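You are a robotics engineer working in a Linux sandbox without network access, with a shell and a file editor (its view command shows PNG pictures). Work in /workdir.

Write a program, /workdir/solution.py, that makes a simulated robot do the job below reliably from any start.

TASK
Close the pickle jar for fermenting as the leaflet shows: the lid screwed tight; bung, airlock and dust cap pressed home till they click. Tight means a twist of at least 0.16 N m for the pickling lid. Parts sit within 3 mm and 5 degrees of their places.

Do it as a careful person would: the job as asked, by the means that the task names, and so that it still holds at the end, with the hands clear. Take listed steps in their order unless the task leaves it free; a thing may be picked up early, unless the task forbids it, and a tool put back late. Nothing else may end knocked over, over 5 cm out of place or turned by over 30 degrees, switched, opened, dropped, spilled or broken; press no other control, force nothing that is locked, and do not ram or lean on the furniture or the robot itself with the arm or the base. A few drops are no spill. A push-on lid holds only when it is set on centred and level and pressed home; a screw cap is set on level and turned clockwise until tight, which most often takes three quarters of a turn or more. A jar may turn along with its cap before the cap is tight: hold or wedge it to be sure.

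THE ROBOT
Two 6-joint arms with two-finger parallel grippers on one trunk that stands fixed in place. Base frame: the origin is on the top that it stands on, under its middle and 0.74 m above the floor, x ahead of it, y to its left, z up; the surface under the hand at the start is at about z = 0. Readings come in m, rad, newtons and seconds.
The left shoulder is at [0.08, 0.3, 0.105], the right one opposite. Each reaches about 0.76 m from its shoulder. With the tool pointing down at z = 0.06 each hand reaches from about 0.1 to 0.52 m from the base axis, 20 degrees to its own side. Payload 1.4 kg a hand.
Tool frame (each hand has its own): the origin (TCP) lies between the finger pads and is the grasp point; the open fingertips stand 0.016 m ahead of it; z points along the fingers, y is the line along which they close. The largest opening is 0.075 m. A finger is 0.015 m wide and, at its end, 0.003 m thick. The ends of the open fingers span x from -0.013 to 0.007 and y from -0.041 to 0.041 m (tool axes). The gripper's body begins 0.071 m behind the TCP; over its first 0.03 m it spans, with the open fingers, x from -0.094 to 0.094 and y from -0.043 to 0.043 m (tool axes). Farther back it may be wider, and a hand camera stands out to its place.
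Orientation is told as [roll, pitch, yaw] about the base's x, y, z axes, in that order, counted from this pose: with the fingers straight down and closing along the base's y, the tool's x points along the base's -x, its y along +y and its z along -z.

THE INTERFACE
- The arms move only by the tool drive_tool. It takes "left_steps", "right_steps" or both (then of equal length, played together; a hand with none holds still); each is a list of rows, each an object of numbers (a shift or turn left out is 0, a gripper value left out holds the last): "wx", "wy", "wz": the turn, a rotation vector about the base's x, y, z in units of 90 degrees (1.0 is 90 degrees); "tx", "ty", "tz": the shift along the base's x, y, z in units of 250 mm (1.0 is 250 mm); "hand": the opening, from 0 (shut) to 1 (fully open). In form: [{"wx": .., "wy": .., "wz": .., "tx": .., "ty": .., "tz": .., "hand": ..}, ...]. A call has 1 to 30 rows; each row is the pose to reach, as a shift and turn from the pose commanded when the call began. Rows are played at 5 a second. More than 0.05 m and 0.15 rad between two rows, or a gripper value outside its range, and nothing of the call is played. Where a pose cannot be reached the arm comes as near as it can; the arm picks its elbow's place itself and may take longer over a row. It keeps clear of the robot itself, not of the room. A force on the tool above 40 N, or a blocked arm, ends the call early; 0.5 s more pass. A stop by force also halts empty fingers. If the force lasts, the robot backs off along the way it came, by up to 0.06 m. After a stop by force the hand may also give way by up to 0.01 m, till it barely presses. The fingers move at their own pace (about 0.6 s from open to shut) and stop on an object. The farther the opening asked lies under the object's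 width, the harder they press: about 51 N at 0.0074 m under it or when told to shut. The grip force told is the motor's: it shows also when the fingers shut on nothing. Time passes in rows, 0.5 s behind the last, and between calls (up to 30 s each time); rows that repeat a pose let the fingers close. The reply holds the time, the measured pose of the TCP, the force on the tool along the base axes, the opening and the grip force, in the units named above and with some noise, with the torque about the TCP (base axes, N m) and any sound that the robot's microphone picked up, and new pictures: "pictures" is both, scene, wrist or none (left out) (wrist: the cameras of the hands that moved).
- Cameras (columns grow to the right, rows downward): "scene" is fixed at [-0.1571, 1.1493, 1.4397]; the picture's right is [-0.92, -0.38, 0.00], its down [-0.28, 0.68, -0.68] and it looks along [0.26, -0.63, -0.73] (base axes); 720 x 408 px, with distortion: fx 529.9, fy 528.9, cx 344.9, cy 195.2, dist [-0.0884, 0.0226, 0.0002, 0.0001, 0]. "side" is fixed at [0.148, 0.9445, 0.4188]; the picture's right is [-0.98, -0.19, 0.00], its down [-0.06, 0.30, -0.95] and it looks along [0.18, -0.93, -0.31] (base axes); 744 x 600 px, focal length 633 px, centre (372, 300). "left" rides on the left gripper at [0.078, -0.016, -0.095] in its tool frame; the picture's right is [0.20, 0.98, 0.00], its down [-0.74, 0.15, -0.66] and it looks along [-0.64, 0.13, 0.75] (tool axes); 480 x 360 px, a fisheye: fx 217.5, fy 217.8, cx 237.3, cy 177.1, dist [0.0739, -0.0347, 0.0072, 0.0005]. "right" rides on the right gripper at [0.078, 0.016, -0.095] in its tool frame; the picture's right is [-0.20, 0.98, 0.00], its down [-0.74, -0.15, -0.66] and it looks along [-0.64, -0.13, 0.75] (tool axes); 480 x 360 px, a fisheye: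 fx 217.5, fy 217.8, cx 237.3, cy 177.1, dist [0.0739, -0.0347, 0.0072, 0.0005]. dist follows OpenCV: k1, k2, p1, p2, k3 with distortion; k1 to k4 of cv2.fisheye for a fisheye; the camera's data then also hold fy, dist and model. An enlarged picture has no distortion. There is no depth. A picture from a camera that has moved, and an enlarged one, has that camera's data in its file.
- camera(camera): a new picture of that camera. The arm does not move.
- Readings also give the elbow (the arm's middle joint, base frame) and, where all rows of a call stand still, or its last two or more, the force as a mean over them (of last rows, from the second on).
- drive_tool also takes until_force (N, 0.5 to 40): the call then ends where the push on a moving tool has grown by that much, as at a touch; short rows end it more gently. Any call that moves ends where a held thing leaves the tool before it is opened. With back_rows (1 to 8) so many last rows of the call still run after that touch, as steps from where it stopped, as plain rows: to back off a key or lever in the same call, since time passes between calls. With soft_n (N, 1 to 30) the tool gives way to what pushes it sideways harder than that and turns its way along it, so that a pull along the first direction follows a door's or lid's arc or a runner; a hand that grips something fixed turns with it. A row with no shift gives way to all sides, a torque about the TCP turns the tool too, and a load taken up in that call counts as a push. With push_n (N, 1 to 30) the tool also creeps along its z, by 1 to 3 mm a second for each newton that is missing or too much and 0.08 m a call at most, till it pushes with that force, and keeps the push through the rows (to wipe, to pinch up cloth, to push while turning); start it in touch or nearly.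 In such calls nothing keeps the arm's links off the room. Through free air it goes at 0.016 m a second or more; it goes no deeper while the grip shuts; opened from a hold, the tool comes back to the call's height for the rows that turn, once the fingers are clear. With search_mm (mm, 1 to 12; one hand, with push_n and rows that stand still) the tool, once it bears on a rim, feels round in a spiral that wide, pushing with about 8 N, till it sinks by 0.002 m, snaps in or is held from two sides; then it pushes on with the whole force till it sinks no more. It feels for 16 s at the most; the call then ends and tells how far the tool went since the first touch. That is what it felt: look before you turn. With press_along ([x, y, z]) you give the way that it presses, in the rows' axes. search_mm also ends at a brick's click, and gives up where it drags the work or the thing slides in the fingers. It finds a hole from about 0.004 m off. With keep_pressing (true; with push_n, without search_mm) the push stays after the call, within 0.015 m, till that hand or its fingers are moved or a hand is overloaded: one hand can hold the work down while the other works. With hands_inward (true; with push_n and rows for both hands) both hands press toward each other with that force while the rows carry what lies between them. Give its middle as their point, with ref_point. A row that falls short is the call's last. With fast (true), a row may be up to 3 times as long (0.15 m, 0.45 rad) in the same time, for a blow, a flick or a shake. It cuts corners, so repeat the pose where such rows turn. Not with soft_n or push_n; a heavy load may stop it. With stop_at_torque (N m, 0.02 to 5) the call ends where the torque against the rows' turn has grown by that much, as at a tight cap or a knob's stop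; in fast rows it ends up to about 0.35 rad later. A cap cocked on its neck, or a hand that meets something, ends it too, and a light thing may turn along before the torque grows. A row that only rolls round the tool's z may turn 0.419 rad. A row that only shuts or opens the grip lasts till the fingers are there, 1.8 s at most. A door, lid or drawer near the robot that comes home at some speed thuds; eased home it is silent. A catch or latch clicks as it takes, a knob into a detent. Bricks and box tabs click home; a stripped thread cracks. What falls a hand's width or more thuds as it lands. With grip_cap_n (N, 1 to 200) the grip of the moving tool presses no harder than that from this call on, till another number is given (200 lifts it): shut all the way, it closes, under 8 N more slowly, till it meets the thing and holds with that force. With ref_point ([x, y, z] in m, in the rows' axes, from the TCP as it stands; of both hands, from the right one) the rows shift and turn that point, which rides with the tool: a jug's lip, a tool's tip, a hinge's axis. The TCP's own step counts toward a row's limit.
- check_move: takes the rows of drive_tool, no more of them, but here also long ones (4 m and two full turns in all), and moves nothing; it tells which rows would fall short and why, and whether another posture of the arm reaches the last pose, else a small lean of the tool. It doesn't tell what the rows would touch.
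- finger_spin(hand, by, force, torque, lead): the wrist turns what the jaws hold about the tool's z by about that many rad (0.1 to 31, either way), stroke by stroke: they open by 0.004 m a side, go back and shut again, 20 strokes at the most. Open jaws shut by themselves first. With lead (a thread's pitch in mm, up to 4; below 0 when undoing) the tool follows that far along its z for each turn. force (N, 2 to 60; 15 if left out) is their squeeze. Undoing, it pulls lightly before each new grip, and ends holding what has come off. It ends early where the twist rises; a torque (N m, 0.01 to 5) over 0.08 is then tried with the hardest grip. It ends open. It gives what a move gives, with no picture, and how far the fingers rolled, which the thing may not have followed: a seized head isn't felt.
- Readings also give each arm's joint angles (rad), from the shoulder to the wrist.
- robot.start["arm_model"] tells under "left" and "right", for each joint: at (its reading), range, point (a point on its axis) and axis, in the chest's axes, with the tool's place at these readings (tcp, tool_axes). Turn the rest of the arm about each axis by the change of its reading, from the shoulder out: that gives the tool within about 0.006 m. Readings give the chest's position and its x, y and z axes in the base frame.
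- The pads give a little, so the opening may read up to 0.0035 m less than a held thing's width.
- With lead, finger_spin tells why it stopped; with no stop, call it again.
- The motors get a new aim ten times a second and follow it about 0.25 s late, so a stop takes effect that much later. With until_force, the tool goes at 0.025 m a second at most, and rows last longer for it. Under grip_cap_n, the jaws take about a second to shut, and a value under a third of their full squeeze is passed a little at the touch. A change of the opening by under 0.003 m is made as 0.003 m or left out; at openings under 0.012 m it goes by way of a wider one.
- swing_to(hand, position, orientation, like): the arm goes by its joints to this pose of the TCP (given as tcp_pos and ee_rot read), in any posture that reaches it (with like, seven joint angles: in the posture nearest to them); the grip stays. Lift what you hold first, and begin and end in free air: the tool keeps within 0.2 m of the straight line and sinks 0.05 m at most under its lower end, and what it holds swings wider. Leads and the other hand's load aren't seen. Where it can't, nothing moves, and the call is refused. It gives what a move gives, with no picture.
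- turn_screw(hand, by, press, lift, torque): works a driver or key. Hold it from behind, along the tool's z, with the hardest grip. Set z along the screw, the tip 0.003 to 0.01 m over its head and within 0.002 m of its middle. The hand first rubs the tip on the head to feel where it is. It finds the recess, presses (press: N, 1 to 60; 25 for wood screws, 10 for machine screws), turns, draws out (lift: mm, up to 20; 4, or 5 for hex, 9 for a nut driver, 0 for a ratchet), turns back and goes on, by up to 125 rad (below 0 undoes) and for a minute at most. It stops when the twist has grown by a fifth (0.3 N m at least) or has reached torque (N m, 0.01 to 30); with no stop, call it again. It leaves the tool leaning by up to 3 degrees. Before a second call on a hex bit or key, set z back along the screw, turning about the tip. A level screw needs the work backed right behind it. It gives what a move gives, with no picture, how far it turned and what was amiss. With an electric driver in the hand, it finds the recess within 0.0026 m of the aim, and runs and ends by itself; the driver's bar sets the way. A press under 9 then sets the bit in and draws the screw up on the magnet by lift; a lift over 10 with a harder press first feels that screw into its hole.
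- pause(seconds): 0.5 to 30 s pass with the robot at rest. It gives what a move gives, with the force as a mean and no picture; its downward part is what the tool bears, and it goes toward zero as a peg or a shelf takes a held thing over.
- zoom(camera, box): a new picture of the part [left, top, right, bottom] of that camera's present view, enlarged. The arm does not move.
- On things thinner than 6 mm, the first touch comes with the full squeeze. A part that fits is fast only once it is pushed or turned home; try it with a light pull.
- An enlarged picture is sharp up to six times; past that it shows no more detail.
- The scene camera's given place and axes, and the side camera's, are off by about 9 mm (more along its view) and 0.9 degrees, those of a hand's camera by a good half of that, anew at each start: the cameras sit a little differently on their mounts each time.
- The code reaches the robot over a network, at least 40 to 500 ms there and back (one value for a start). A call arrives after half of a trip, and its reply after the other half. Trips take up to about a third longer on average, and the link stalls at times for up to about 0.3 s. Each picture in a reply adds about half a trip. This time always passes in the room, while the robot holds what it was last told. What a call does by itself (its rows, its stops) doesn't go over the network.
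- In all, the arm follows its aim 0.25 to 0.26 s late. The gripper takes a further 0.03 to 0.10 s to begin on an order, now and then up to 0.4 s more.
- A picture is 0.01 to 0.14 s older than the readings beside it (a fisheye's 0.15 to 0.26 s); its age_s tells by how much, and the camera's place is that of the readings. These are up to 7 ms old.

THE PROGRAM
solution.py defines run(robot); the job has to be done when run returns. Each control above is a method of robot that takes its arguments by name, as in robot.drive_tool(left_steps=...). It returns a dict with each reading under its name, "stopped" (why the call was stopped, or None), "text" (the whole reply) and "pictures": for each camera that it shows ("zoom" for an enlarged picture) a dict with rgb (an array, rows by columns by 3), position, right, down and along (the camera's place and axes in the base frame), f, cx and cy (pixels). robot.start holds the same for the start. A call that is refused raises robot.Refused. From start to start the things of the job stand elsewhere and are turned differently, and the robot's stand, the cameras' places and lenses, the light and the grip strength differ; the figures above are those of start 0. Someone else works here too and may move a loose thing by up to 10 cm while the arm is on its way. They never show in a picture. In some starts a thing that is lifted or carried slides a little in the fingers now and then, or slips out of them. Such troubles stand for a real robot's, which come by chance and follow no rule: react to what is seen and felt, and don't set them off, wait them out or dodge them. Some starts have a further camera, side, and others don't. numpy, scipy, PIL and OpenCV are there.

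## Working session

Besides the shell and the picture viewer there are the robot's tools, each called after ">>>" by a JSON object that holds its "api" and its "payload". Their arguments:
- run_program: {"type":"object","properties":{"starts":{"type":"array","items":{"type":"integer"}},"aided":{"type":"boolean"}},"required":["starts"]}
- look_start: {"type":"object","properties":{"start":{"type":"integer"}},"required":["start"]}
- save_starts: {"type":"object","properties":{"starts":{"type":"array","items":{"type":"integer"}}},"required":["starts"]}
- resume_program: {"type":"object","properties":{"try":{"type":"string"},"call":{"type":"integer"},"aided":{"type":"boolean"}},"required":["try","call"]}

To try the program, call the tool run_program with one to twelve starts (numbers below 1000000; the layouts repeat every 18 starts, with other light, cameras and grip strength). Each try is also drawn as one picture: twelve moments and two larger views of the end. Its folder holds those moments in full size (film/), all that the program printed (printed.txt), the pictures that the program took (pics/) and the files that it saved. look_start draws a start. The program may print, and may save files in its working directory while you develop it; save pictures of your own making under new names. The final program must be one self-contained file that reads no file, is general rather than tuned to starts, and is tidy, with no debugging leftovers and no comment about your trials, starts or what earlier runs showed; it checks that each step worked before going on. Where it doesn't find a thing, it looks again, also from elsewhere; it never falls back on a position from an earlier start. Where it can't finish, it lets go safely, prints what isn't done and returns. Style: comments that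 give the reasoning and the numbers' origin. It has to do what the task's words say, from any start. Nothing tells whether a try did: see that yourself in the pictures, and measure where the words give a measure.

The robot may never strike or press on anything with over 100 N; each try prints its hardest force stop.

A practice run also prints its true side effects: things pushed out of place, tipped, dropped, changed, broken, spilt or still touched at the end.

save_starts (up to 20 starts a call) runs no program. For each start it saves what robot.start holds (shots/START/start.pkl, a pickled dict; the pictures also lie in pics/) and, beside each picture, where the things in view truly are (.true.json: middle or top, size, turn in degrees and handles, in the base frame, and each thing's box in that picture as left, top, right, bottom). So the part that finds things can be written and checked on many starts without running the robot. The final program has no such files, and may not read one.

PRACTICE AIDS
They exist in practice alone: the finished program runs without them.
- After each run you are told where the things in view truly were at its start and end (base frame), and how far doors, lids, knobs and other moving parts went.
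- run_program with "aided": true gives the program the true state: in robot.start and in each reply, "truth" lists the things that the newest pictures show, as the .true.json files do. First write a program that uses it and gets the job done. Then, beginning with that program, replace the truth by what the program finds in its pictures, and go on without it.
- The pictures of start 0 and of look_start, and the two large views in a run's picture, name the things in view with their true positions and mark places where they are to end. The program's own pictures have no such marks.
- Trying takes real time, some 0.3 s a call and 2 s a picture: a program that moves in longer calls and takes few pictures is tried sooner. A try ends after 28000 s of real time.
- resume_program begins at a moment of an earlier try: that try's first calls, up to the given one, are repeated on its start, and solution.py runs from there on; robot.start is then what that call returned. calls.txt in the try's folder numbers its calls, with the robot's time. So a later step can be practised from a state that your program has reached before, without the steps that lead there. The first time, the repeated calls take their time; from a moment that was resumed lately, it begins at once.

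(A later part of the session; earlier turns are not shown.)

```bash
cd /workdir; python3 -c "
import json,glob,pickle
for s in range(18):
    th={}
    for f in glob.glob(f'shots/{s}/pics/*.true.json'):
        for t in json.load(open(f))['things']:
            th[(t['name'],tuple(t['centre']))]=t
    st=pickle.load(open(f'shots/{s}/start.pkl','rb'))
    print('START',s,list(st['pictures']),st['pictures']['scene']['position'],st['pictures']['scene']['f'],st['pictures']['scene']['rgb'].shape, st['left_tcp_pos'],st['right_tcp_pos'],st['chest position'])
    for k in sorted(th):
        t=th[k]; print('   ',t['name'],t['centre'],t['size'],t['yaw'],t['tilt'],t['foot_top_z'], {a:b for a,b in t.items() if a not in ('name','centre','size','yaw','tilt','foot_top_z','box')})
"
```

```text
START 0 ['scene', 'right', 'left', 'side'] [-0.1571  1.1493  1.4397] 529.9 (408, 720, 3) [0.3984, 0.2978, 0.1338] [0.3989, -0.2979, 0.1308] [-0.0002, 0.0, 0.105]
    airlock [0.225, -0.331, 0.038] [0.036, 0.036, 0.076] 50.0 0 [0.0, 0.076] {}
    airlock bell [0.259, -0.182, 0.017] [0.024, 0.024, 0.033] -38.0 0 [0.0, 0.033] {}
    airlock block [0.39, -0.29, 0.014] [0.08, 0.08, 0.028] -90.0 0 [0.0, 0.028] {}
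    canning jar [0.67, -0.6, 0.059] [0.078, 0.074, 0.118] -101.0 0 [0.0, 0.118] {}
    canning jar [0.7, -0.49, 0.059] [0.078, 0.074, 0.118] -76.0 0 [0.0, 0.118] {}
    day ring [0.261, 0.198, 0.006] [0.058, 0.057, 0.012] 167.0 0 [0.0, 0.012] {}
    dust cap [0.323, -0.414, 0.007] [0.044, 0.044, 0.013] 67.0 0 [0.0, 0.013] {}
    pickle jar [0.35, -0.07, 0.086] [0.092, 0.092, 0.155] -90.0 0 [0.008, 0.163] {}
    pickling leaflet [0.66, 0.245, 0.133] [0.42, 0.193, 0.265] -92.0 0 [0.0, 0.265] {}
    pickling lid [0.168, 0.085, 0.021] [0.095, 0.095, 0.042] -165.0 0 [0.0, 0.042] {}
    pressing disc [0.39, 0.095, 0.02] [0.072, 0.072, 0.04] -143.0 0 [0.0, 0.04] {}
    rubber bung [0.533, -0.233, 0.013] [0.033, 0.031, 0.026] -75.0 0 [0.0, 0.026] {}
    stoneware weight [0.457, 0.36, 0.014] [0.042, 0.04, 0.028] -89.0 0 [0.0, 0.028] {}
START 1 ['scene', 'right', 'left', 'side'] [-0.7984 -0.9227  1.156 ] 529.9 (408, 720, 3) [0.399, 0.2978, 0.1164] [0.2322, -0.5011, 0.1308] [0.0001, 0.0002, 0.105]
    airlock [0.281, -0.252, 0.038] [0.036, 0.036, 0.076] 58.0 0 [0.0, 0.076] {}
    airlock bell [0.139, -0.428, 0.017] [0.024, 0.024, 0.033] -114.0 0 [0.0, 0.033] {}
    airlock block [0.44, -0.44, 0.014] [0.08, 0.08, 0.028] -90.0 0 [0.0, 0.028] {}
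    day ring [0.217, -0.016, 0.006] [0.058, 0.057, 0.012] -100.0 0 [0.0, 0.012] {}
    dust cap [0.131, -0.371, 0.007] [0.044, 0.044, 0.013] 177.0 0 [0.0, 0.013] {}
    pickle jar [0.4, -0.22, 0.086] [0.092, 0.092, 0.155] -90.0 0 [0.008, 0.163] {}
    pickling leaflet [0.63, 0.053, 0.133] [0.42, 0.193, 0.265] -98.0 0 [0.0, 0.265] {}
    pickling lid [0.409, -0.014, 0.021] [0.095, 0.095, 0.042] -177.0 0 [0.0, 0.042] {}
    pressing disc [0.287, 0.231, 0.02] [0.072, 0.072, 0.04] -99.0 0 [0.0, 0.04] {}
    rubber bung [0.545, -0.218, 0.013] [0.033, 0.031, 0.026] 61.0 0 [0.0, 0.026] {}
    stoneware weight [0.451, -0.343, 0.014] [0.042, 0.04, 0.028] 55.0 0 [0.0, 0.028] {}
START 2 ['scene', 'right', 'left', 'side'] [-0.1352 -0.6861  1.0127] 465.8 (408, 720, 3) [0.3989, 0.298, 0.1212] [0.3984, -0.2979, 0.1307] [-0.0, -0.0, 0.1051]
    airlock [0.225, -0.449, 0.038] [0.036, 0.036, 0.076] 27.0 0 [0.0, 0.076] {}
    airlock bell [0.35, -0.663, 0.017] [0.024, 0.024, 0.033] 143.0 0 [0.0, 0.033] {}
    airlock block [0.39, -0.39, 0.014] [0.08, 0.08, 0.028] -90.0 0 [0.0, 0.028] {}
    canning jar [0.7, -0.59, 0.059] [0.078, 0.074, 0.118] -76.0 0 [0.0, 0.118] {}
    day ring [0.265, 0.163, 0.006] [0.058, 0.057, 0.012] -137.0 0 [0.0, 0.012] {}
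    dust cap [0.204, -0.235, 0.007] [0.044, 0.044, 0.013] 125.0 0 [0.0, 0.013] {}
    pickle jar [0.35, -0.17, 0.086] [0.092, 0.092, 0.155] -90.0 0 [0.008, 0.163] {}
    pickling leaflet [0.585, 0.053, 0.133] [0.42, 0.193, 0.265] -92.0 0 [0.0, 0.265] {}
    pickling lid [0.114, -0.096, 0.021] [0.095, 0.095, 0.042] 72.0 0 [0.0, 0.042] {}
    pressing disc [0.347, 0.067, 0.02] [0.072, 0.072, 0.04] 88.0 0 [0.0, 0.04] {}
    rubber bung [0.341, -0.272, 0.013] [0.033, 0.031, 0.026] -94.0 0 [0.0, 0.026] {}
    stoneware weight [0.318, -0.039, 0.014] [0.042, 0.04, 0.028] -166.0 0 [0.0, 0.028] {}
START 3 ['scene', 'right', 'left', 'side'] [-0.6668  0.9444  1.0786] 529.9 (408, 720, 3) [0.3986, 0.2977, 0.131] [0.3981, -0.298, 0.1307] [-0.0001, -0.0, 0.105]
    airlock [0.514, -0.186, 0.038] [0.036, 0.036, 0.076] 134.0 0 [0.0, 0.076] {}
    airlock bell [0.318, -0.405, 0.017] [0.024, 0.024, 0.033] 68.0 0 [0.0, 0.033] {}
    airlock block [0.39, -0.29, 0.014] [0.08, 0.08, 0.028] -90.0 0 [0.0, 0.028] {}
    canning jar [0.67, -0.6, 0.059] [0.078, 0.074, 0.118] -101.0 0 [0.0, 0.118] {}
    canning jar [0.7, -0.49, 0.059] [0.078, 0.074, 0.118] -76.0 0 [0.0, 0.118] {}
    day ring [0.278, 0.249, 0.006] [0.058, 0.057, 0.012] -61.0 0 [0.0, 0.012] {}
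    dust cap [0.288, -0.276, 0.007] [0.044, 0.044, 0.013] 44.0 0 [0.0, 0.013] {}
    pickle jar [0.35, -0.07, 0.086] [0.092, 0.092, 0.155] -90.0 0 [0.008, 0.163] {}
    pickling leaflet [0.587, 0.109, 0.133] [0.42, 0.193, 0.265] -80.0 0 [0.0, 0.265] {}
    pickling lid [0.359, 0.104, 0.021] [0.095, 0.095, 0.042] 53.0 0 [0.0, 0.042] {}
    pressing disc [0.167, 0.026, 0.02] [0.072, 0.072, 0.04] -16.0 0 [0.0, 0.04] {}
    rubber bung [0.168, -0.183, 0.013] [0.033, 0.031, 0.026] 82.0 0 [0.0, 0.026] {}
    stoneware weight [0.079, 0.089, 0.014] [0.042, 0.04, 0.028] -27.0 0 [0.0, 0.028] {}
START 4 ['scene', 'right', 'left', 'side'] [0.5654 1.046  0.9674] 511.2 (408, 720, 3) [0.3994, 0.298, 0.1193] [0.3997, -0.2979, 0.1305] [0.0002, 0.0001, 0.1051]
    airlock [0.323, -0.452, 0.038] [0.036, 0.036, 0.076] -153.0 0 [0.0, 0.076] {}
    airlock bell [0.454, -0.14, 0.017] [0.024, 0.024, 0.033] 133.0 0 [0.0, 0.033] {}
    airlock block [0.44, -0.24, 0.014] [0.08, 0.08, 0.028] -90.0 0 [0.0, 0.028] {}
    canning jar [0.72, -0.55, 0.059] [0.078, 0.074, 0.118] -101.0 0 [0.0, 0.118] {}
    canning jar [0.75, -0.44, 0.059] [0.078, 0.074, 0.118] -76.0 0 [0.0, 0.118] {}
    day ring [0.337, 0.373, 0.006] [0.058, 0.057, 0.012] -106.0 0 [0.0, 0.012] {}
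    dust cap [0.338, -0.383, 0.007] [0.044, 0.044, 0.013] -2.0 0 [0.0, 0.013] {}
    pickle jar [0.4, -0.02, 0.086] [0.092, 0.092, 0.155] -90.0 0 [0.008, 0.163] {}
    pickling leaflet [0.694, 0.271, 0.133] [0.42, 0.193, 0.265] -91.0 0 [0.0, 0.265] {}
    pickling lid [0.49, 0.127, 0.021] [0.095, 0.095, 0.042] 107.0 0 [0.0, 0.042] {}
    pressing disc [0.407, 0.252, 0.02] [0.072, 0.072, 0.04] -14.0 0 [0.0, 0.04] {}
    rubber bung [0.288, 0.083, 0.013] [0.033, 0.031, 0.026] 41.0 0 [0.0, 0.026] {}
    stoneware weight [0.157, 0.041, 0.014] [0.042, 0.04, 0.028] 141.0 0 [0.0, 0.028] {}
START 5 ['scene', 'right', 'left', 'side'] [ 0.7221 -0.834   1.1393] 525.5 (408, 720, 3) [0.3979, 0.2981, 0.1335] [0.3979, -0.2978, 0.1306] [0.0001, -0.0, 0.1051]
    airlock [0.272, -0.336, 0.038] [0.036, 0.036, 0.076] 146.0 0 [0.0, 0.076] {}
    airlock bell [0.319, -0.175, 0.017] [0.024, 0.024, 0.033] 91.0 0 [0.0, 0.033] {}
    airlock block [0.39, -0.24, 0.014] [0.08, 0.08, 0.028] -90.0 0 [0.0, 0.028] {}
    canning jar [0.67, -0.55, 0.059] [0.078, 0.074, 0.118] -101.0 0 [0.0, 0.118] {}
    canning jar [0.7, -0.44, 0.059] [0.078, 0.074, 0.118] -76.0 0 [0.0, 0.118] {}
    day ring [0.542, -0.036, 0.006] [0.058, 0.057, 0.012] 164.0 0 [0.0, 0.012] {}
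    dust cap [0.348, -0.417, 0.007] [0.044, 0.044, 0.013] -170.0 0 [0.0, 0.013] {}
    pickle jar [0.35, -0.02, 0.086] [0.092, 0.092, 0.155] -90.0 0 [0.008, 0.163] {}
    pickling leaflet [0.628, 0.302, 0.133] [0.42, 0.193, 0.265] -89.0 0 [0.0, 0.265] {}
    pickling lid [0.327, 0.375, 0.021] [0.095, 0.095, 0.042] -76.0 0 [0.0, 0.042] {}
    pressing disc [0.221, 0.081, 0.02] [0.072, 0.072, 0.04] -86.0 0 [0.0, 0.04] {}
    rubber bung [0.494, -0.36, 0.013] [0.033, 0.031, 0.026] -32.0 0 [0.0, 0.026] {}
    stoneware weight [0.311, 0.211, 0.014] [0.042, 0.04, 0.028] -37.0 0 [0.0, 0.028] {}
START 6 ['scene', 'right', 'left', 'side'] [-0.6123  0.9141  1.2666] 529.9 (408, 720, 3) [0.3982, 0.2979, 0.1321] [0.3983, -0.2977, 0.1308] [-0.0001, 0.0, 0.105]
    airlock [0.266, -0.142, 0.038] [0.036, 0.036, 0.076] -7.0 0 [0.0, 0.076] {}
    airlock bell [0.243, -0.392, 0.017] [0.024, 0.024, 0.033] 141.0 0 [0.0, 0.033] {}
    airlock block [0.44, -0.34, 0.014] [0.08, 0.08, 0.028] -90.0 0 [0.0, 0.028] {}
    canning jar [0.75, -0.54, 0.059] [0.078, 0.074, 0.118] -76.0 0 [0.0, 0.118] {}
    day ring [0.37, 0.033, 0.006] [0.058, 0.057, 0.012] 164.0 0 [0.0, 0.012] {}
    dust cap [0.445, -0.45, 0.007] [0.044, 0.044, 0.013] 136.0 0 [0.0, 0.013] {}
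    pickle jar [0.4, -0.12, 0.086] [0.092, 0.092, 0.155] -90.0 0 [0.008, 0.163] {}
    pickling leaflet [0.692, 0.213, 0.133] [0.42, 0.193, 0.265] -91.0 0 [0.0, 0.265] {}
    pickling lid [0.429, 0.152, 0.021] [0.095, 0.095, 0.042] -64.0 0 [0.0, 0.042] {}
    pressing disc [0.592, -0.085, 0.02] [0.072, 0.072, 0.04] -69.0 0 [0.0, 0.04] {}
    rubber bung [0.475, -0.263, 0.013] [0.033, 0.031, 0.026] -121.0 0 [0.0, 0.026] {}
    stoneware weight [0.47, 0.273, 0.014] [0.042, 0.04, 0.028] 162.0 0 [0.0, 0.028] {}
START 7 ['scene', 'right', 'left', 'side'] [0.8258 0.1493 0.8619] 460.6 (408, 720, 3) [0.3994, 0.2978, 0.1157] [0.3989, -0.2979, 0.1309] [-0.0001, 0.0001, 0.105]
    airlock [0.479, -0.103, 0.038] [0.036, 0.036, 0.076] 35.0 0 [0.0, 0.076] {}
    airlock bell [0.226, -0.307, 0.017] [0.024, 0.024, 0.033] -61.0 0 [0.0, 0.033] {}
    airlock block [0.34, -0.29, 0.014] [0.08, 0.08, 0.028] -90.0 0 [0.0, 0.028] {}
    canning jar [0.62, -0.6, 0.059] [0.078, 0.074, 0.118] -101.0 0 [0.0, 0.118] {}
    day ring [0.388, 0.06, 0.006] [0.058, 0.057, 0.012] 83.0 0 [0.0, 0.012] {}
    dust cap [0.154, -0.167, 0.007] [0.044, 0.044, 0.013] -53.0 0 [0.0, 0.013] {}
    pickle jar [0.3, -0.07, 0.086] [0.092, 0.092, 0.155] -90.0 0 [0.008, 0.163] {}
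    pickling leaflet [0.559, 0.211, 0.133] [0.42, 0.193, 0.265] -96.0 0 [0.0, 0.265] {}
    pickling lid [0.154, 0.002, 0.021] [0.095, 0.095, 0.042] 127.0 0 [0.0, 0.042] {}
    pressing disc [0.287, 0.103, 0.02] [0.072, 0.072, 0.04] 11.0 0 [0.0, 0.04] {}
    rubber bung [0.412, -0.109, 0.013] [0.033, 0.031, 0.026] -11.0 0 [0.0, 0.026] {}
    stoneware weight [0.264, 0.21, 0.014] [0.042, 0.04, 0.028] -148.0 0 [0.0, 0.028] {}
START 8 ['scene', 'right', 'left', 'side'] [ 0.7577 -0.7079  1.287 ] 518.7 (408, 720, 3) [0.3977, 0.298, 0.1358] [0.3982, -0.298, 0.131] [0.0, 0.0, 0.105]
    airlock [0.544, -0.133, 0.038] [0.036, 0.036, 0.076] -98.0 0 [0.0, 0.076] {}
    airlock bell [0.346, -0.387, 0.017] [0.024, 0.024, 0.033] -72.0 0 [0.0, 0.033] {}
    airlock block [0.44, -0.34, 0.014] [0.08, 0.08, 0.028] -90.0 0 [0.0, 0.028] {}
    canning jar [0.75, -0.54, 0.059] [0.078, 0.074, 0.118] -76.0 0 [0.0, 0.118] {}
    day ring [0.392, 0.23, 0.006] [0.058, 0.057, 0.012] -84.0 0 [0.0, 0.012] {}
    dust cap [0.326, -0.325, 0.007] [0.044, 0.044, 0.013] 165.0 0 [0.0, 0.013] {}
    pickle jar [0.4, -0.12, 0.086] [0.092, 0.092, 0.155] -90.0 0 [0.008, 0.163] {}
    pickling leaflet [0.668, 0.166, 0.133] [0.42, 0.193, 0.265] -95.0 0 [0.0, 0.265] {}
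    pickling lid [0.35, 0.024, 0.021] [0.095, 0.095, 0.042] -78.0 0 [0.0, 0.042] {}
    pressing disc [0.224, 0.124, 0.02] [0.072, 0.072, 0.04] -148.0 0 [0.0, 0.04] {}
    rubber bung [0.399, -0.489, 0.013] [0.033, 0.031, 0.026] -82.0 0 [0.0, 0.026] {}
    stoneware weight [0.2, -0.015, 0.014] [0.042, 0.04, 0.028] 27.0 0 [0.0, 0.028] {}
START 9 ['scene', 'right', 'left', 'side'] [-0.2183 -0.6327  0.735 ] 529.9 (408, 720, 3) [0.3987, 0.2976, 0.1326] [0.3981, -0.2979, 0.131] [-0.0001, 0.0001, 0.1051]
    airlock [0.463, -0.051, 0.038] [0.036, 0.036, 0.076] -114.0 0 [0.0, 0.076] {}
    airlock bell [0.121, -0.132, 0.017] [0.024, 0.024, 0.033] -162.0 0 [0.0, 0.033] {}
    airlock block [0.34, -0.24, 0.014] [0.08, 0.08, 0.028] -90.0 0 [0.0, 0.028] {}
    canning jar [0.62, -0.55, 0.059] [0.078, 0.074, 0.118] -101.0 0 [0.0, 0.118] {}
    canning jar [0.65, -0.44, 0.059] [0.078, 0.074, 0.118] -76.0 0 [0.0, 0.118] {}
    day ring [0.444, 0.036, 0.006] [0.058, 0.057, 0.012] 140.0 0 [0.0, 0.012] {}
    dust cap [0.223, -0.139, 0.007] [0.044, 0.044, 0.013] -170.0 0 [0.0, 0.013] {}
    pickle jar [0.3, -0.02, 0.086] [0.092, 0.092, 0.155] -90.0 0 [0.008, 0.163] {}
    pickling leaflet [0.529, 0.33, 0.133] [0.42, 0.193, 0.265] -88.0 0 [0.0, 0.265] {}
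    pickling lid [0.18, 0.043, 0.021] [0.095, 0.095, 0.042] 171.0 0 [0.0, 0.042] {}
    pressing disc [0.285, 0.215, 0.02] [0.072, 0.072, 0.04] 171.0 0 [0.0, 0.04] {}
    rubber bung [0.43, -0.356, 0.013] [0.033, 0.031, 0.026] 100.0 0 [0.0, 0.026] {}
    stoneware weight [0.156, 0.138, 0.014] [0.042, 0.04, 0.028] -95.0 0 [0.0, 0.028] {}
START 10 ['scene', 'right', 'left', 'side'] [-0.5456  0.6121  0.8979] 529.9 (408, 720, 3) [0.398, 0.2977, 0.136] [0.397, -0.2981, 0.1313] [0.0, 0.0001, 0.1049]
    airlock [0.222, -0.208, 0.038] [0.036, 0.036, 0.076] -106.0 0 [0.0, 0.076] {}
    airlock bell [0.361, -0.23, 0.017] [0.024, 0.024, 0.033] -131.0 0 [0.0, 0.033] {}
    airlock block [0.44, -0.24, 0.014] [0.08, 0.08, 0.028] -90.0 0 [0.0, 0.028] {}
    canning jar [0.72, -0.55, 0.059] [0.078, 0.074, 0.118] -101.0 0 [0.0, 0.118] {}
    canning jar [0.75, -0.44, 0.059] [0.078, 0.074, 0.118] -76.0 0 [0.0, 0.118] {}
    day ring [0.339, 0.096, 0.006] [0.058, 0.057, 0.012] -57.0 0 [0.0, 0.012] {}
    dust cap [0.395, -0.393, 0.007] [0.044, 0.044, 0.013] 109.0 0 [0.0, 0.013] {}
    pickle jar [0.4, -0.02, 0.086] [0.092, 0.092, 0.155] -90.0 0 [0.008, 0.163] {}
    pickling leaflet [0.679, 0.166, 0.133] [0.42, 0.193, 0.265] -79.0 0 [0.0, 0.265] {}
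    pickling lid [0.194, 0.04, 0.021] [0.095, 0.095, 0.042] 112.0 0 [0.0, 0.042] {}
    pressing disc [0.389, 0.232, 0.02] [0.072, 0.072, 0.04] 86.0 0 [0.0, 0.04] {}
    rubber bung [0.432, -0.146, 0.013] [0.033, 0.031, 0.026] 178.0 0 [0.0, 0.026] {}
    stoneware weight [0.477, 0.094, 0.014] [0.042, 0.04, 0.028] -65.0 0 [0.0, 0.028] {}
START 11 ['scene', 'right', 'left', 'side'] [0.0248 0.5044 1.1591] 367.6 (408, 720, 3) [0.3995, 0.2975, 0.113] [0.3991, -0.2979, 0.1304] [-0.0, -0.0001, 0.105]
    airlock [0.286, -0.101, 0.038] [0.036, 0.036, 0.076] 173.0 0 [0.0, 0.076] {}
    airlock bell [0.121, 0.048, 0.017] [0.024, 0.024, 0.033] 116.0 0 [0.0, 0.033] {}
    airlock block [0.44, -0.04, 0.014] [0.08, 0.08, 0.028] -90.0 0 [0.0, 0.028] {}
    canning jar [0.72, -0.35, 0.059] [0.078, 0.074, 0.118] -101.0 0 [0.0, 0.118] {}
    canning jar [0.75, -0.24, 0.059] [0.078, 0.074, 0.118] -76.0 0 [0.0, 0.118] {}
    day ring [0.34, 0.677, 0.006] [0.058, 0.057, 0.012] -147.0 0 [0.0, 0.012] {}
    dust cap [0.334, -0.234, 0.007] [0.044, 0.044, 0.013] -122.0 0 [0.0, 0.013] {}
    pickle jar [0.4, 0.18, 0.086] [0.092, 0.092, 0.155] -90.0 0 [0.008, 0.163] {}
    pickling leaflet [0.659, 0.525, 0.133] [0.42, 0.193, 0.265] -84.0 0 [0.0, 0.265] {}
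    pickling lid [0.395, 0.36, 0.021] [0.095, 0.095, 0.042] -111.0 0 [0.0, 0.042] {}
    pressing disc [0.139, 0.531, 0.02] [0.072, 0.072, 0.04] -88.0 0 [0.0, 0.04] {}
    rubber bung [0.213, 0.149, 0.013] [0.033, 0.031, 0.026] -129.0 0 [0.0, 0.026] {}
    stoneware weight [0.299, 0.071, 0.014] [0.042, 0.04, 0.028] -30.0 0 [0.0, 0.028] {}
START 12 ['scene', 'right', 'left', 'side'] [-0.3508  0.5738  1.0431] 529.9 (408, 720, 3) [0.399, 0.2982, 0.123] [0.3066, -0.2982, 0.1306] [0.0001, -0.0, 0.1051]
    airlock [0.251, -0.227, 0.038] [0.036, 0.036, 0.076] 175.0 0 [0.0, 0.076] {}
    airlock bell [0.289, -0.575, 0.017] [0.024, 0.024, 0.033] -106.0 0 [0.0, 0.033] {}
    airlock block [0.44, -0.44, 0.014] [0.08, 0.08, 0.028] -90.0 0 [0.0, 0.028] {}
    day ring [0.448, 0.218, 0.006] [0.058, 0.057, 0.012] -155.0 0 [0.0, 0.012] {}
    dust cap [0.202, -0.355, 0.007] [0.044, 0.044, 0.013] 32.0 0 [0.0, 0.013] {}
    pickle jar [0.4, -0.22, 0.086] [0.092, 0.092, 0.155] -90.0 0 [0.008, 0.163] {}
    pickling leaflet [0.704, 0.029, 0.133] [0.42, 0.193, 0.265] -86.0 0 [0.0, 0.265] {}
    pickling lid [0.38, 0.055, 0.021] [0.095, 0.095, 0.042] 134.0 0 [0.0, 0.042] {}
    pressing disc [0.193, 0.093, 0.02] [0.072, 0.072, 0.04] 70.0 0 [0.0, 0.04] {}
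    rubber bung [0.199, -0.118, 0.013] [0.033, 0.031, 0.026] -23.0 0 [0.0, 0.026] {}
    stoneware weight [0.347, -0.081, 0.014] [0.042, 0.04, 0.028] 40.0 0 [0.0, 0.028] {}
START 13 ['scene', 'right', 'left', 'side'] [-0.3012 -1.1165  1.3446] 529.9 (408, 720, 3) [0.3989, 0.2977, 0.1208] [0.3982, -0.2983, 0.1309] [0.0001, 0.0, 0.1049]
    airlock [0.556, -0.266, 0.038] [0.036, 0.036, 0.076] 59.0 0 [0.0, 0.076] {}
    airlock bell [0.155, -0.131, 0.017] [0.024, 0.024, 0.033] -89.0 0 [0.0, 0.033] {}
    airlock block [0.44, -0.29, 0.014] [0.08, 0.08, 0.028] -90.0 0 [0.0, 0.028] {}
    canning jar [0.72, -0.6, 0.059] [0.078, 0.074, 0.118] -101.0 0 [0.0, 0.118] {}
    canning jar [0.75, -0.49, 0.059] [0.078, 0.074, 0.118] -76.0 0 [0.0, 0.118] {}
    day ring [0.264, 0.295, 0.006] [0.058, 0.057, 0.012] 120.0 0 [0.0, 0.012] {}
    dust cap [0.356, -0.346, 0.007] [0.044, 0.044, 0.013] 103.0 0 [0.0, 0.013] {}
    pickle jar [0.4, -0.07, 0.086] [0.092, 0.092, 0.155] -90.0 0 [0.008, 0.163] {}
    pickling leaflet [0.682, 0.185, 0.133] [0.42, 0.193, 0.265] -91.0 0 [0.0, 0.265] {}
    pickling lid [0.416, 0.195, 0.021] [0.095, 0.095, 0.042] -40.0 0 [0.0, 0.042] {}
    pressing disc [0.232, 0.134, 0.02] [0.072, 0.072, 0.04] 67.0 0 [0.0, 0.04] {}
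    rubber bung [0.322, -0.223, 0.013] [0.033, 0.031, 0.026] 114.0 0 [0.0, 0.026] {}
    stoneware weight [0.517, -0.087, 0.014] [0.042, 0.04, 0.028] 44.0 0 [0.0, 0.028] {}
START 14 ['scene', 'right', 'left', 'side'] [-0.2372 -0.9064  1.2315] 529.9 (408, 720, 3) [0.3966, 0.298, 0.1315] [0.3978, -0.2979, 0.1309] [0.0001, -0.0001, 0.1052]
    airlock [0.248, -0.083, 0.038] [0.036, 0.036, 0.076] 57.0 0 [0.0, 0.076] {}
    airlock bell [0.293, -0.172, 0.017] [0.024, 0.024, 0.033] -159.0 0 [0.0, 0.033] {}
    airlock block [0.44, -0.34, 0.014] [0.08, 0.08, 0.028] -90.0 0 [0.0, 0.028] {}
    canning jar [0.75, -0.54, 0.059] [0.078, 0.074, 0.118] -76.0 0 [0.0, 0.118] {}
    day ring [0.368, 0.105, 0.006] [0.058, 0.057, 0.012] 139.0 0 [0.0, 0.012] {}
    dust cap [0.431, -0.49, 0.007] [0.044, 0.044, 0.013] -75.0 0 [0.0, 0.013] {}
    pickle jar [0.4, -0.12, 0.086] [0.092, 0.092, 0.155] -90.0 0 [0.008, 0.163] {}
    pickling leaflet [0.692, 0.18, 0.133] [0.42, 0.193, 0.265] -89.0 0 [0.0, 0.265] {}
    pickling lid [0.502, 0.154, 0.021] [0.095, 0.095, 0.042] 179.0 0 [0.0, 0.042] {}
    pressing disc [0.082, 0.082, 0.02] [0.072, 0.072, 0.04] -173.0 0 [0.0, 0.04] {}
    rubber bung [0.286, -0.013, 0.013] [0.033, 0.031, 0.026] 88.0 0 [0.0, 0.026] {}
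    stoneware weight [0.303, -0.256, 0.014] [0.042, 0.04, 0.028] -28.0 0 [0.0, 0.028] {}
START 15 ['scene', 'right', 'left', 'side'] [-0.134   0.8245  1.0855] 529.9 (408, 720, 3) [0.3986, 0.2974, 0.131] [0.3989, -0.2985, 0.1306] [-0.0001, -0.0, 0.1049]
    airlock [0.203, -0.191, 0.038] [0.036, 0.036, 0.076] -121.0 0 [0.0, 0.076] {}
    airlock bell [0.298, -0.233, 0.017] [0.024, 0.024, 0.033] -7.0 0 [0.0, 0.033] {}
    airlock block [0.44, -0.34, 0.014] [0.08, 0.08, 0.028] -90.0 0 [0.0, 0.028] {}
    canning jar [0.75, -0.54, 0.059] [0.078, 0.074, 0.118] -76.0 0 [0.0, 0.118] {}
    day ring [0.228, -0.043, 0.006] [0.058, 0.057, 0.012] 137.0 0 [0.0, 0.012] {}
    dust cap [0.535, -0.401, 0.007] [0.044, 0.044, 0.013] -8.0 0 [0.0, 0.013] {}
    pickle jar [0.4, -0.12, 0.086] [0.092, 0.092, 0.155] -90.0 0 [0.008, 0.163] {}
    pickling leaflet [0.604, 0.269, 0.133] [0.42, 0.193, 0.265] -83.0 0 [0.0, 0.265] {}
    pickling lid [0.573, -0.128, 0.021] [0.095, 0.095, 0.042] -143.0 0 [0.0, 0.042] {}
    pressing disc [0.4, 0.159, 0.02] [0.072, 0.072, 0.04] -66.0 0 [0.0, 0.04] {}
    rubber bung [0.359, -0.437, 0.013] [0.033, 0.031, 0.026] 30.0 0 [0.0, 0.026] {}
    stoneware weight [0.114, 0.173, 0.014] [0.042, 0.04, 0.028] -120.0 0 [0.0, 0.028] {}
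START 16 ['scene', 'right', 'left', 'side'] [-0.3285 -1.3491  1.2884] 529.9 (408, 720, 3) [0.3989, 0.2978, 0.1274] [0.4002, -0.2981, 0.1305] [-0.0002, -0.0, 0.1049]
    airlock [0.348, -0.292, 0.038] [0.036, 0.036, 0.076] -151.0 0 [0.0, 0.076] {}
    airlock bell [0.429, -0.416, 0.017] [0.024, 0.024, 0.033] 92.0 0 [0.0, 0.033] {}
    airlock block [0.44, -0.34, 0.014] [0.08, 0.08, 0.028] -90.0 0 [0.0, 0.028] {}
    canning jar [0.75, -0.54, 0.059] [0.078, 0.074, 0.118] -76.0 0 [0.0, 0.118] {}
    day ring [0.241, 0.286, 0.006] [0.058, 0.057, 0.012] 72.0 0 [0.0, 0.012] {}
    dust cap [0.539, -0.487, 0.007] [0.044, 0.044, 0.013] 0.0 0 [0.0, 0.013] {}
    pickle jar [0.4, -0.12, 0.086] [0.092, 0.092, 0.155] -90.0 0 [0.008, 0.163] {}
    pickling leaflet [0.679, 0.113, 0.133] [0.42, 0.193, 0.265] -88.0 0 [0.0, 0.265] {}
    pickling lid [0.388, 0.317, 0.021] [0.095, 0.095, 0.042] -90.0 0 [0.0, 0.042] {}
    pressing disc [0.148, 0.087, 0.02] [0.072, 0.072, 0.04] 180.0 0 [0.0, 0.04] {}
    rubber bung [0.255, -0.134, 0.013] [0.033, 0.031, 0.026] 62.0 0 [0.0, 0.026] {}
    stoneware weight [0.229, -0.002, 0.014] [0.042, 0.04, 0.028] -8.0 0 [0.0, 0.028] {}
START 17 ['scene', 'right', 'left', 'side'] [-0.1456 -0.3783  0.9391] 452.6 (408, 720, 3) [0.3992, 0.298, 0.1206] [0.3988, -0.2978, 0.1307] [0.0001, 0.0, 0.105]
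    airlock [0.243, -0.225, 0.038] [0.036, 0.036, 0.076] 9.0 0 [0.0, 0.076] {}
    airlock bell [0.24, -0.427, 0.017] [0.024, 0.024, 0.033] -163.0 0 [0.0, 0.033] {}
    airlock block [0.44, -0.34, 0.014] [0.08, 0.08, 0.028] -90.0 0 [0.0, 0.028] {}
    canning jar [0.75, -0.54, 0.059] [0.078, 0.074, 0.118] -76.0 0 [0.0, 0.118] {}
    day ring [0.278, 0.111, 0.006] [0.058, 0.057, 0.012] 155.0 0 [0.0, 0.012] {}
    dust cap [0.182, -0.327, 0.007] [0.044, 0.044, 0.013] 54.0 0 [0.0, 0.013] {}
    pickle jar [0.4, -0.12, 0.086] [0.092, 0.092, 0.155] -90.0 0 [0.008, 0.163] {}
    pickling leaflet [0.672, 0.078, 0.133] [0.42, 0.193, 0.265] -101.0 0 [0.0, 0.265] {}
    pickling lid [0.396, 0.075, 0.021] [0.095, 0.095, 0.042] -172.0 0 [0.0, 0.042] {}
    pressing disc [0.422, 0.214, 0.02] [0.072, 0.072, 0.04] -81.0 0 [0.0, 0.04] {}
    rubber bung [0.27, -0.327, 0.013] [0.033, 0.031, 0.026] 134.0 0 [0.0, 0.026] {}
    stoneware weight [0.291, -0.158, 0.014] [0.042, 0.04, 0.028] -77.0 0 [0.0, 0.028] {}
```

```bash
cd /workdir; mkdir -p dev; cat > dev/mont.py <<'E'
import sys,cv2,numpy as np
def mont(files,out,cols,scale=1.0):
    ims=[cv2.imread(f) if isinstance(f,str) else f for f in files]
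    h=max(i.shape[0] for i in ims);w=max(i.shape[1] for i in ims)
    rows=(len(ims)+cols-1)//cols
    M=np.zeros((rows*h,cols*w,3),np.uint8)
    for k,i in enumerate(ims):
        M[k//cols*h:k//cols*h+i.shape[0],k%cols*w:k%cols*w+i.shape[1]]=i
    if scale!=1: M=cv2.resize(M,None,fx=scale,fy=scale,interpolation=cv2.INTER_AREA if scale<1 else cv2.INTER_CUBIC)
    cv2.imwrite(out,M)
if __name__=='__main__':
    mont(sys.argv[4:],sys.argv[1],int(sys.argv[2]),float(sys.argv[3]))
E
python3 dev/mont.py dev/m1.png 3 0.9 shots/{0,1,2,3,4,5,6,7,8}/pics/000_scene.png; python3 dev/mont.py dev/m2.png 3 0.9 shots/{9,10,11,12,13,14,15,16,17}/pics/000_scene.png
```

```text
(no output)
```

View /workdir/dev/m1.png

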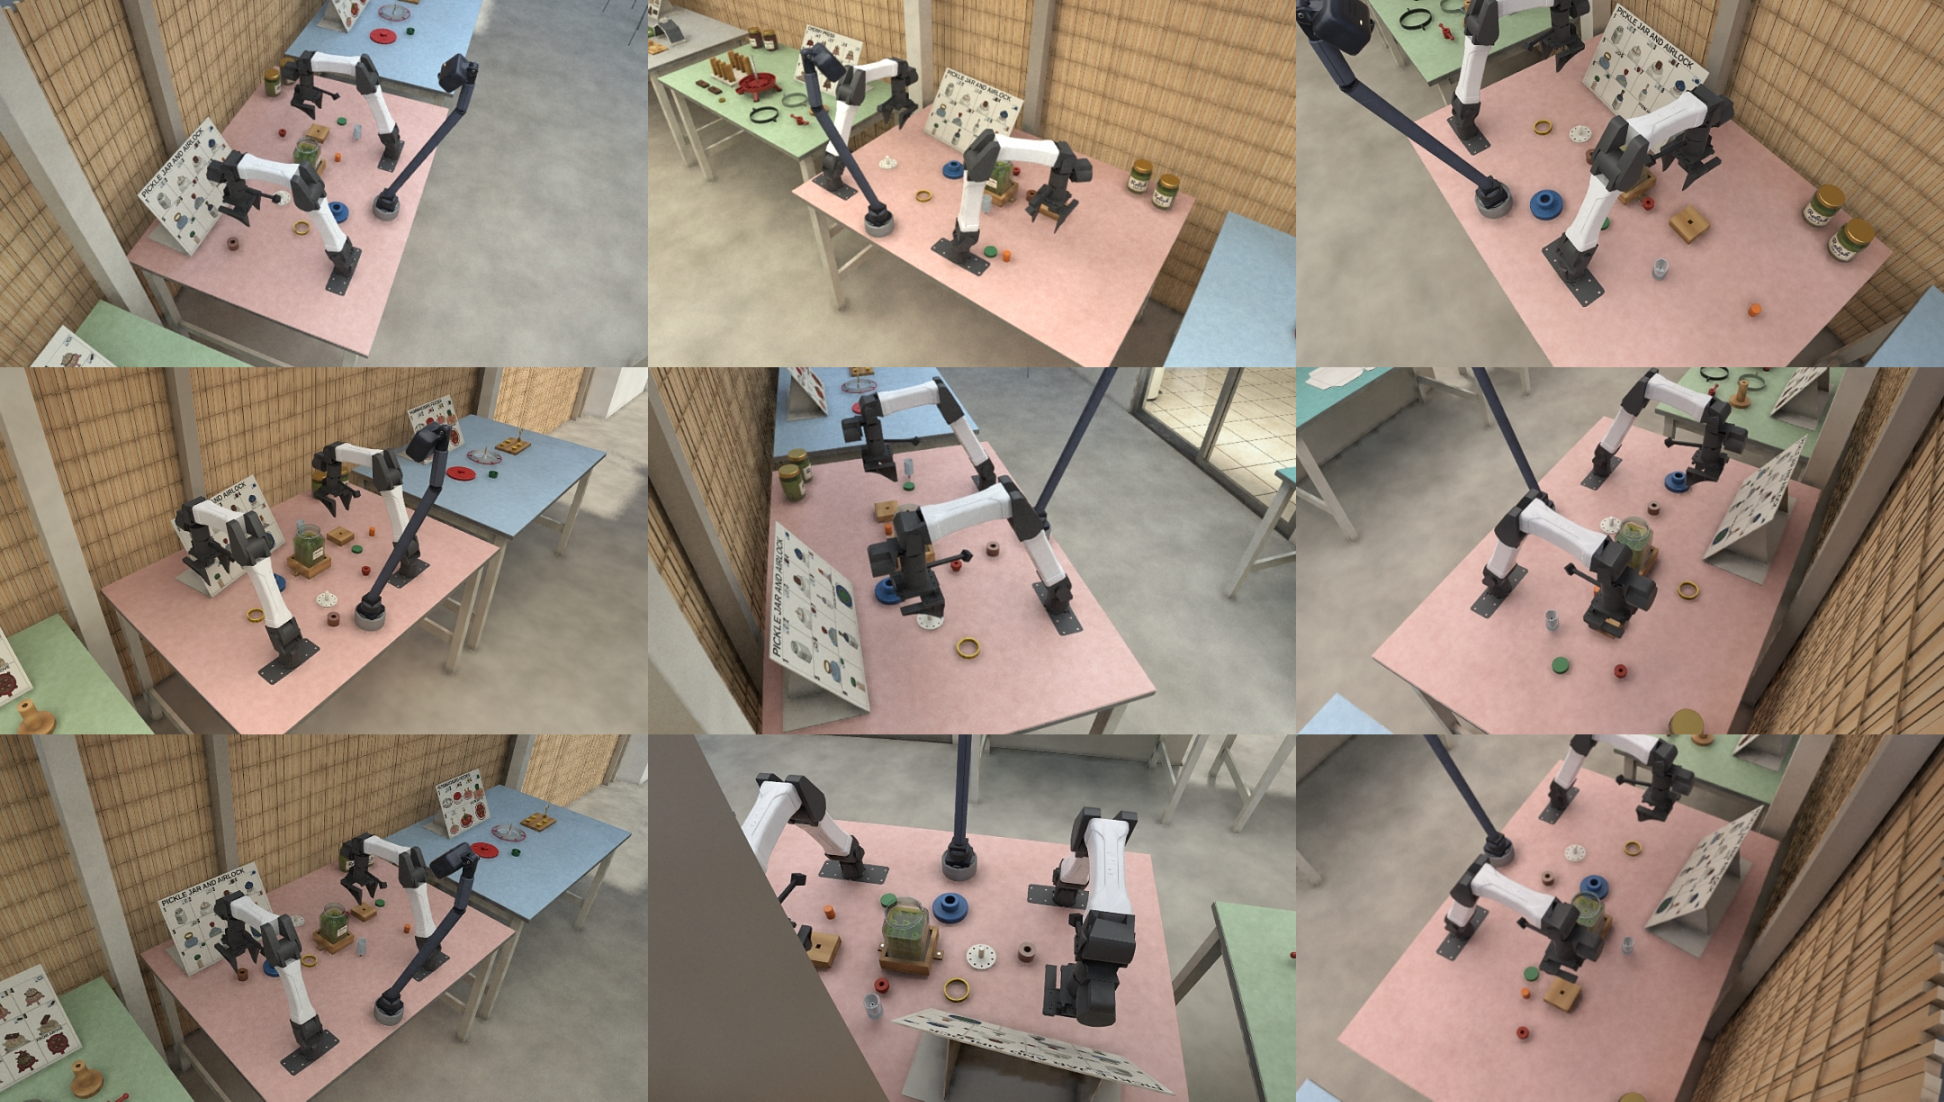

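View /workdir/dev/m2.png

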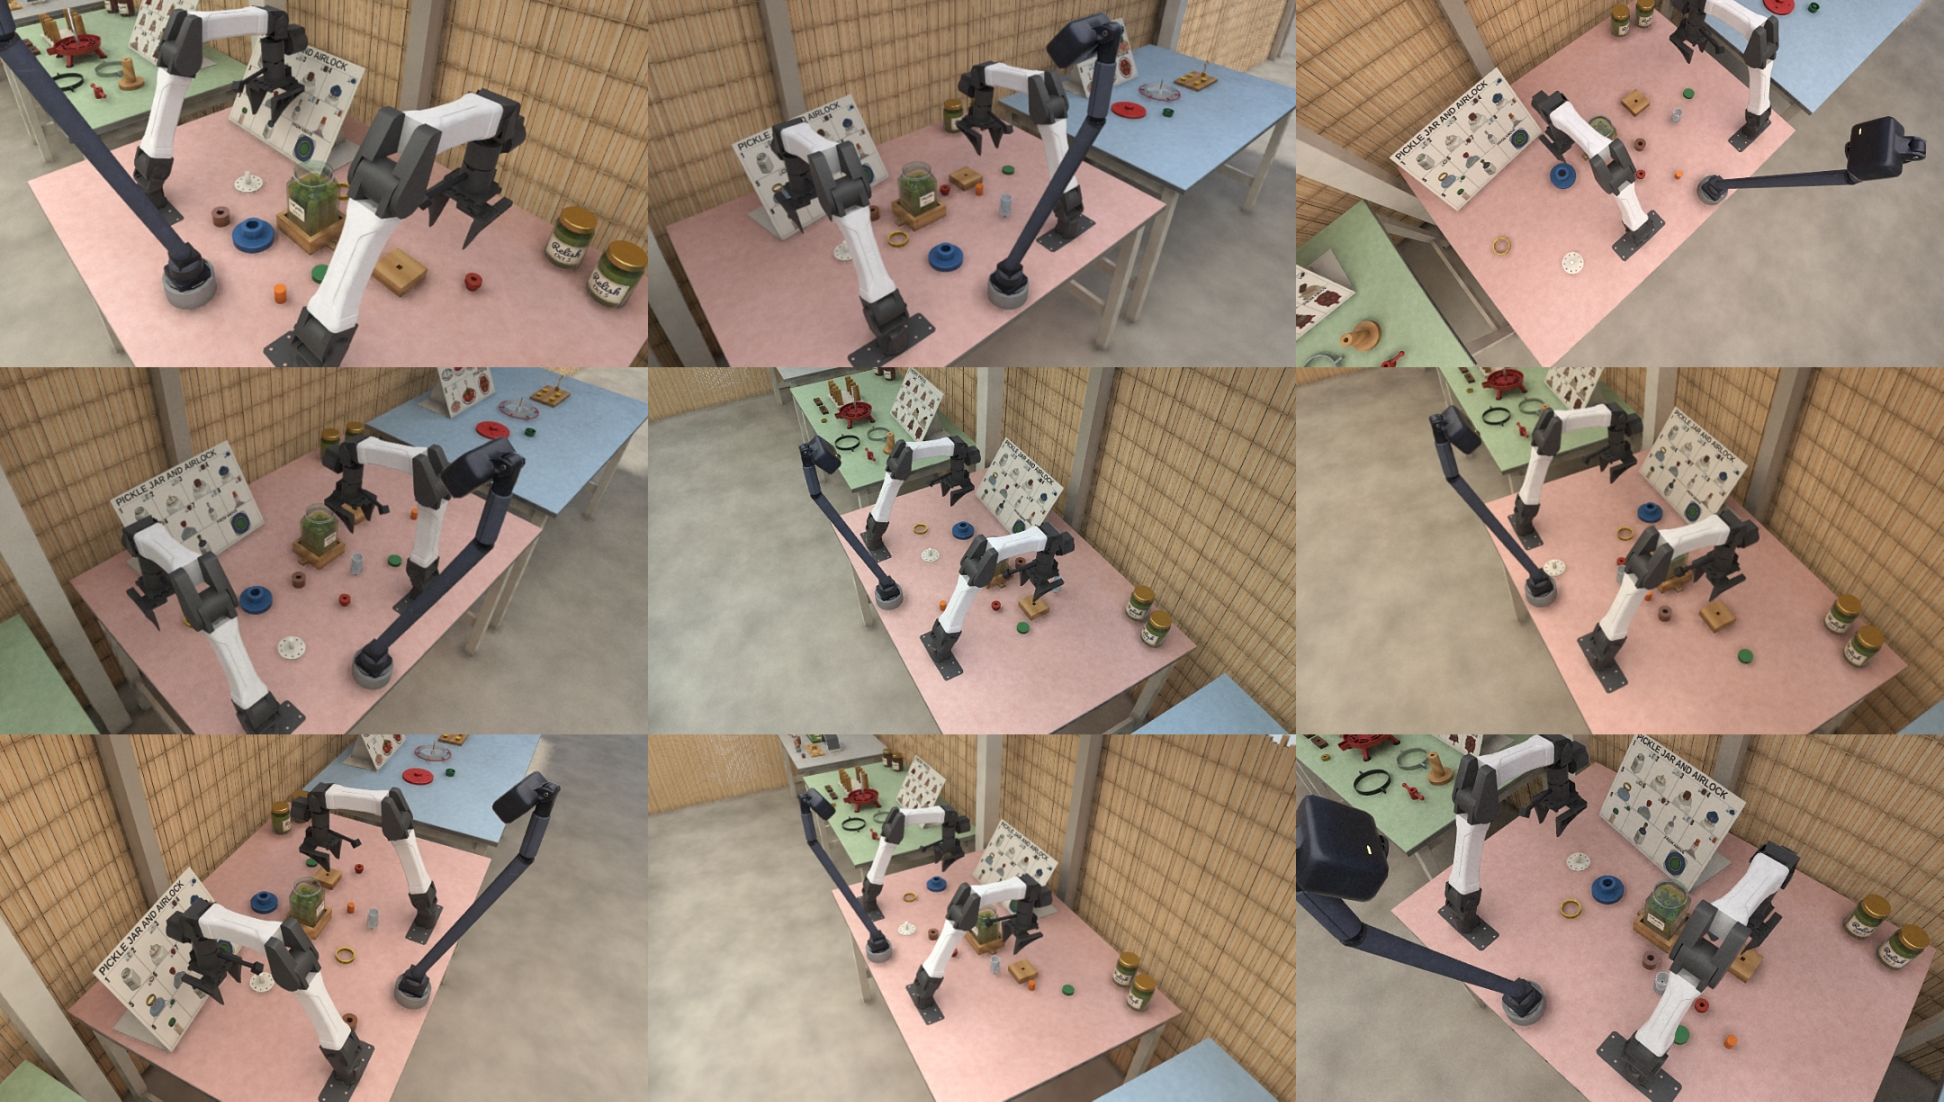

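```bash
cd /workdir; cat > solution.py <<'E'
import numpy as np, cv2, pickle
def run(robot):
    s=robot.start
    print(s['truth'] if 'truth' in s else None)
    def z(cam,box,name):
        r=robot.zoom(camera=cam,box=box)
        p=r['pictures']['zoom']
        print(name,{k:(v.shape if k=='rgb' else v) for k,v in p.items()})
        cv2.imwrite(name+'.png',p['rgb'][:,:,::-1])
    z('scene',[335,0,490,165],'leaf')
    z('scene',[335,0,420,90],'leaf1')
    z('scene',[395,20,490,110],'leaf2')
    z('scene',[335,55,420,140],'leaf3')
    z('scene',[385,75,475,165],'leaf4')
    z('scene',[370,150,450,245],'jar')
    z('scene',[290,125,370,205],'parts')
    z('right',[150,20,330,155],'rz')
    print(robot.zoom(camera='right',box=[0,0,480,360])['text'])
E
```

```text
(no output)
```

>>> {"api": "run_program", "payload": {"starts": [17], "aided": true}}

```text
start 17: the program ran to its end; ended at 1 s after 9 calls; force stops 0; side effects: none; picture: runs/002_start17/film.png
truly, at the start (base frame, m): pressing disc middle [0.422, 0.214, 0.02], turned -81.0 degrees; stoneware weight middle [0.291, -0.158, 0.014], turned -77.0 degrees; day ring middle [0.278, 0.111, 0.006], turned 155.0 degrees; airlock bell middle [0.24, -0.427, 0.017], turned -163.0 degrees; pickling lid middle [0.396, 0.075, 0.021], turned -172.0 degrees; rubber bung middle [0.27, -0.327, 0.013], turned 134.0 degrees; airlock middle [0.243, -0.225, 0.038], turned 9.0 degrees; dust cap middle [0.182, -0.327, 0.007], turned 54.0 degrees; airlock block middle [0.44, -0.34, 0.014], turned -90.0 degrees; pickle jar middle [0.4, -0.12, 0.086], turned -90.0 degrees; pickling leaflet middle [0.672, 0.078, 0.133], turned -101.0 degrees; canning jar middle [0.75, -0.54, 0.059], turned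 -76.0 degrees
truly, at the end (base frame, m): pressing disc middle [0.422, 0.214, 0.02], turned -81.0 degrees; stoneware weight middle [0.291, -0.158, 0.014], turned -77.0 degrees; day ring middle [0.278, 0.111, 0.006], turned 155.0 degrees; airlock bell middle [0.24, -0.427, 0.017], turned -163.0 degrees; pickling lid middle [0.396, 0.075, 0.021], turned -172.0 degrees; rubber bung middle [0.27, -0.327, 0.013], turned 134.0 degrees; airlock middle [0.243, -0.225, 0.038], turned 9.0 degrees; dust cap middle [0.182, -0.327, 0.007], turned 54.0 degrees; airlock block middle [0.44, -0.34, 0.014], turned -90.0 degrees; pickle jar middle [0.4, -0.12, 0.086], turned -90.0 degrees; pickling leaflet middle [0.672, 0.078, 0.133], turned -101.0 degrees; canning jar middle [0.75, -0.54, 0.059], turned -76.0 degrees
 -90.0, 'tilt': 0, 'foot_top_z': [0.008, 0.163]}, {'name': 'pickling leaflet', 'centre': [0.672, 0.078, 0.133], 'size': [0.42, 0.193, 0.265], 'yaw': -101.0, 'tilt': 0, 'foot_top_z': [0.0, 0.265]}, {'name': 'canning jar', 'centre': [0.75, -0.54, 0.059], 'size': [0.078, 0.074, 0.118], 'yaw': -76.0, 'tilt': 0, 'foot_top_z': [0.0, 0.118]}]
leaf {'position': array([-0.1456, -0.3783,  0.9391]), 'right': array([ 0.653 , -0.7574,  0.    ]), 'down': array([-0.6252, -0.539 , -0.5645]), 'along': array([ 0.4275,  0.3686, -0.8255]), 'f': 1093.5, 'cx': 192.3, 'cy': 484.5, 'age_s': 0.053, 'rgb': (411, 720, 3)}
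leaf1 {'position': array([-0.1456, -0.3783,  0.9391]), 'right': array([ 0.653 , -0.7574,  0.    ]), 'down': array([-0.6252, -0.539 , -0.5645]), 'along': array([ 0.4275,  0.3686, -0.8255]), 'f': 1993.8, 'cx': 213.5, 'cy': 877.9, 'age_s': 0.069, 'rgb': (411, 720, 3)}
leaf2 {'position': array([-0.1456, -0.3783,  0.9391]), 'right': array([ 0.653 , -0.7574,  0.    ]), 'down': array([-0.6252, -0.539 , -0.5645]), 'along': array([ 0.4275,  0.3686, -0.8255]), 'f': 1986.1, 'cx': -76.0, 'cy': 787.3, 'age_s': 0.095, 'rgb': (411, 720, 3)}
leaf3 {'position': array([-0.1456, -0.3783,  0.9391]), 'right': array([ 0.653 , -0.7574,  0.    ]), 'down': array([-0.6252, -0.539 , -0.5645]), 'along': array([ 0.4275,  0.3686, -0.8255]), 'f': 2150.4, 'cx': 203.3, 'cy': 674.6, 'age_s': 0.054, 'rgb': (411, 720, 3)}
leaf4 {'position': array([-0.1456, -0.3783,  0.9391]), 'right': array([ 0.653 , -0.7574,  0.    ]), 'down': array([-0.6252, -0.539 , -0.5645]), 'along': array([ 0.4275,  0.3686, -0.8255]), 'f': 2029.3, 'cx': -25.7, 'cy': 547.1, 'age_s': 0.07, 'rgb': (411, 720, 3)}
jar {'position': array([-0.1456, -0.3783,  0.9391]), 'right': array([ 0.653 , -0.7574,  0.    ]), 'down': array([-0.6252, -0.539 , -0.5645]), 'along': array([ 0.4275,  0.3686, -0.8255]), 'f': 1946.6, 'cx': 78.6, 'cy': 195.7, 'age_s': 0.096, 'rgb': (411, 720, 3)}
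parts {'position': array([-0.1456, -0.3783,  0.9391]), 'right': array([ 0.653 , -0.7574,  0.    ]), 'down': array([-0.6252, -0.539 , -0.5645]), 'along': array([ 0.4275,  0.3686, -0.8255]), 'f': 2317.8, 'cx': 436.7, 'cy': 361.2, 'age_s': 0.045, 'rgb': (411, 720, 3)}
rz {'position': array([ 0.3182, -0.2803,  0.2233]), 'right': array([0.2048, 0.9788, 0.0052]), 'down': array([ 0.7357, -0.1575,  0.6588]), 'along': array([ 0.6456, -0.1311, -0.7524]), 'f': 465.5, 'cx': 231.6, 'cy': 473.4, 'age_s': 0.173, 'rgb': (480, 480, 3)}
0.51 times; it has an f, cx and cy of its own
```

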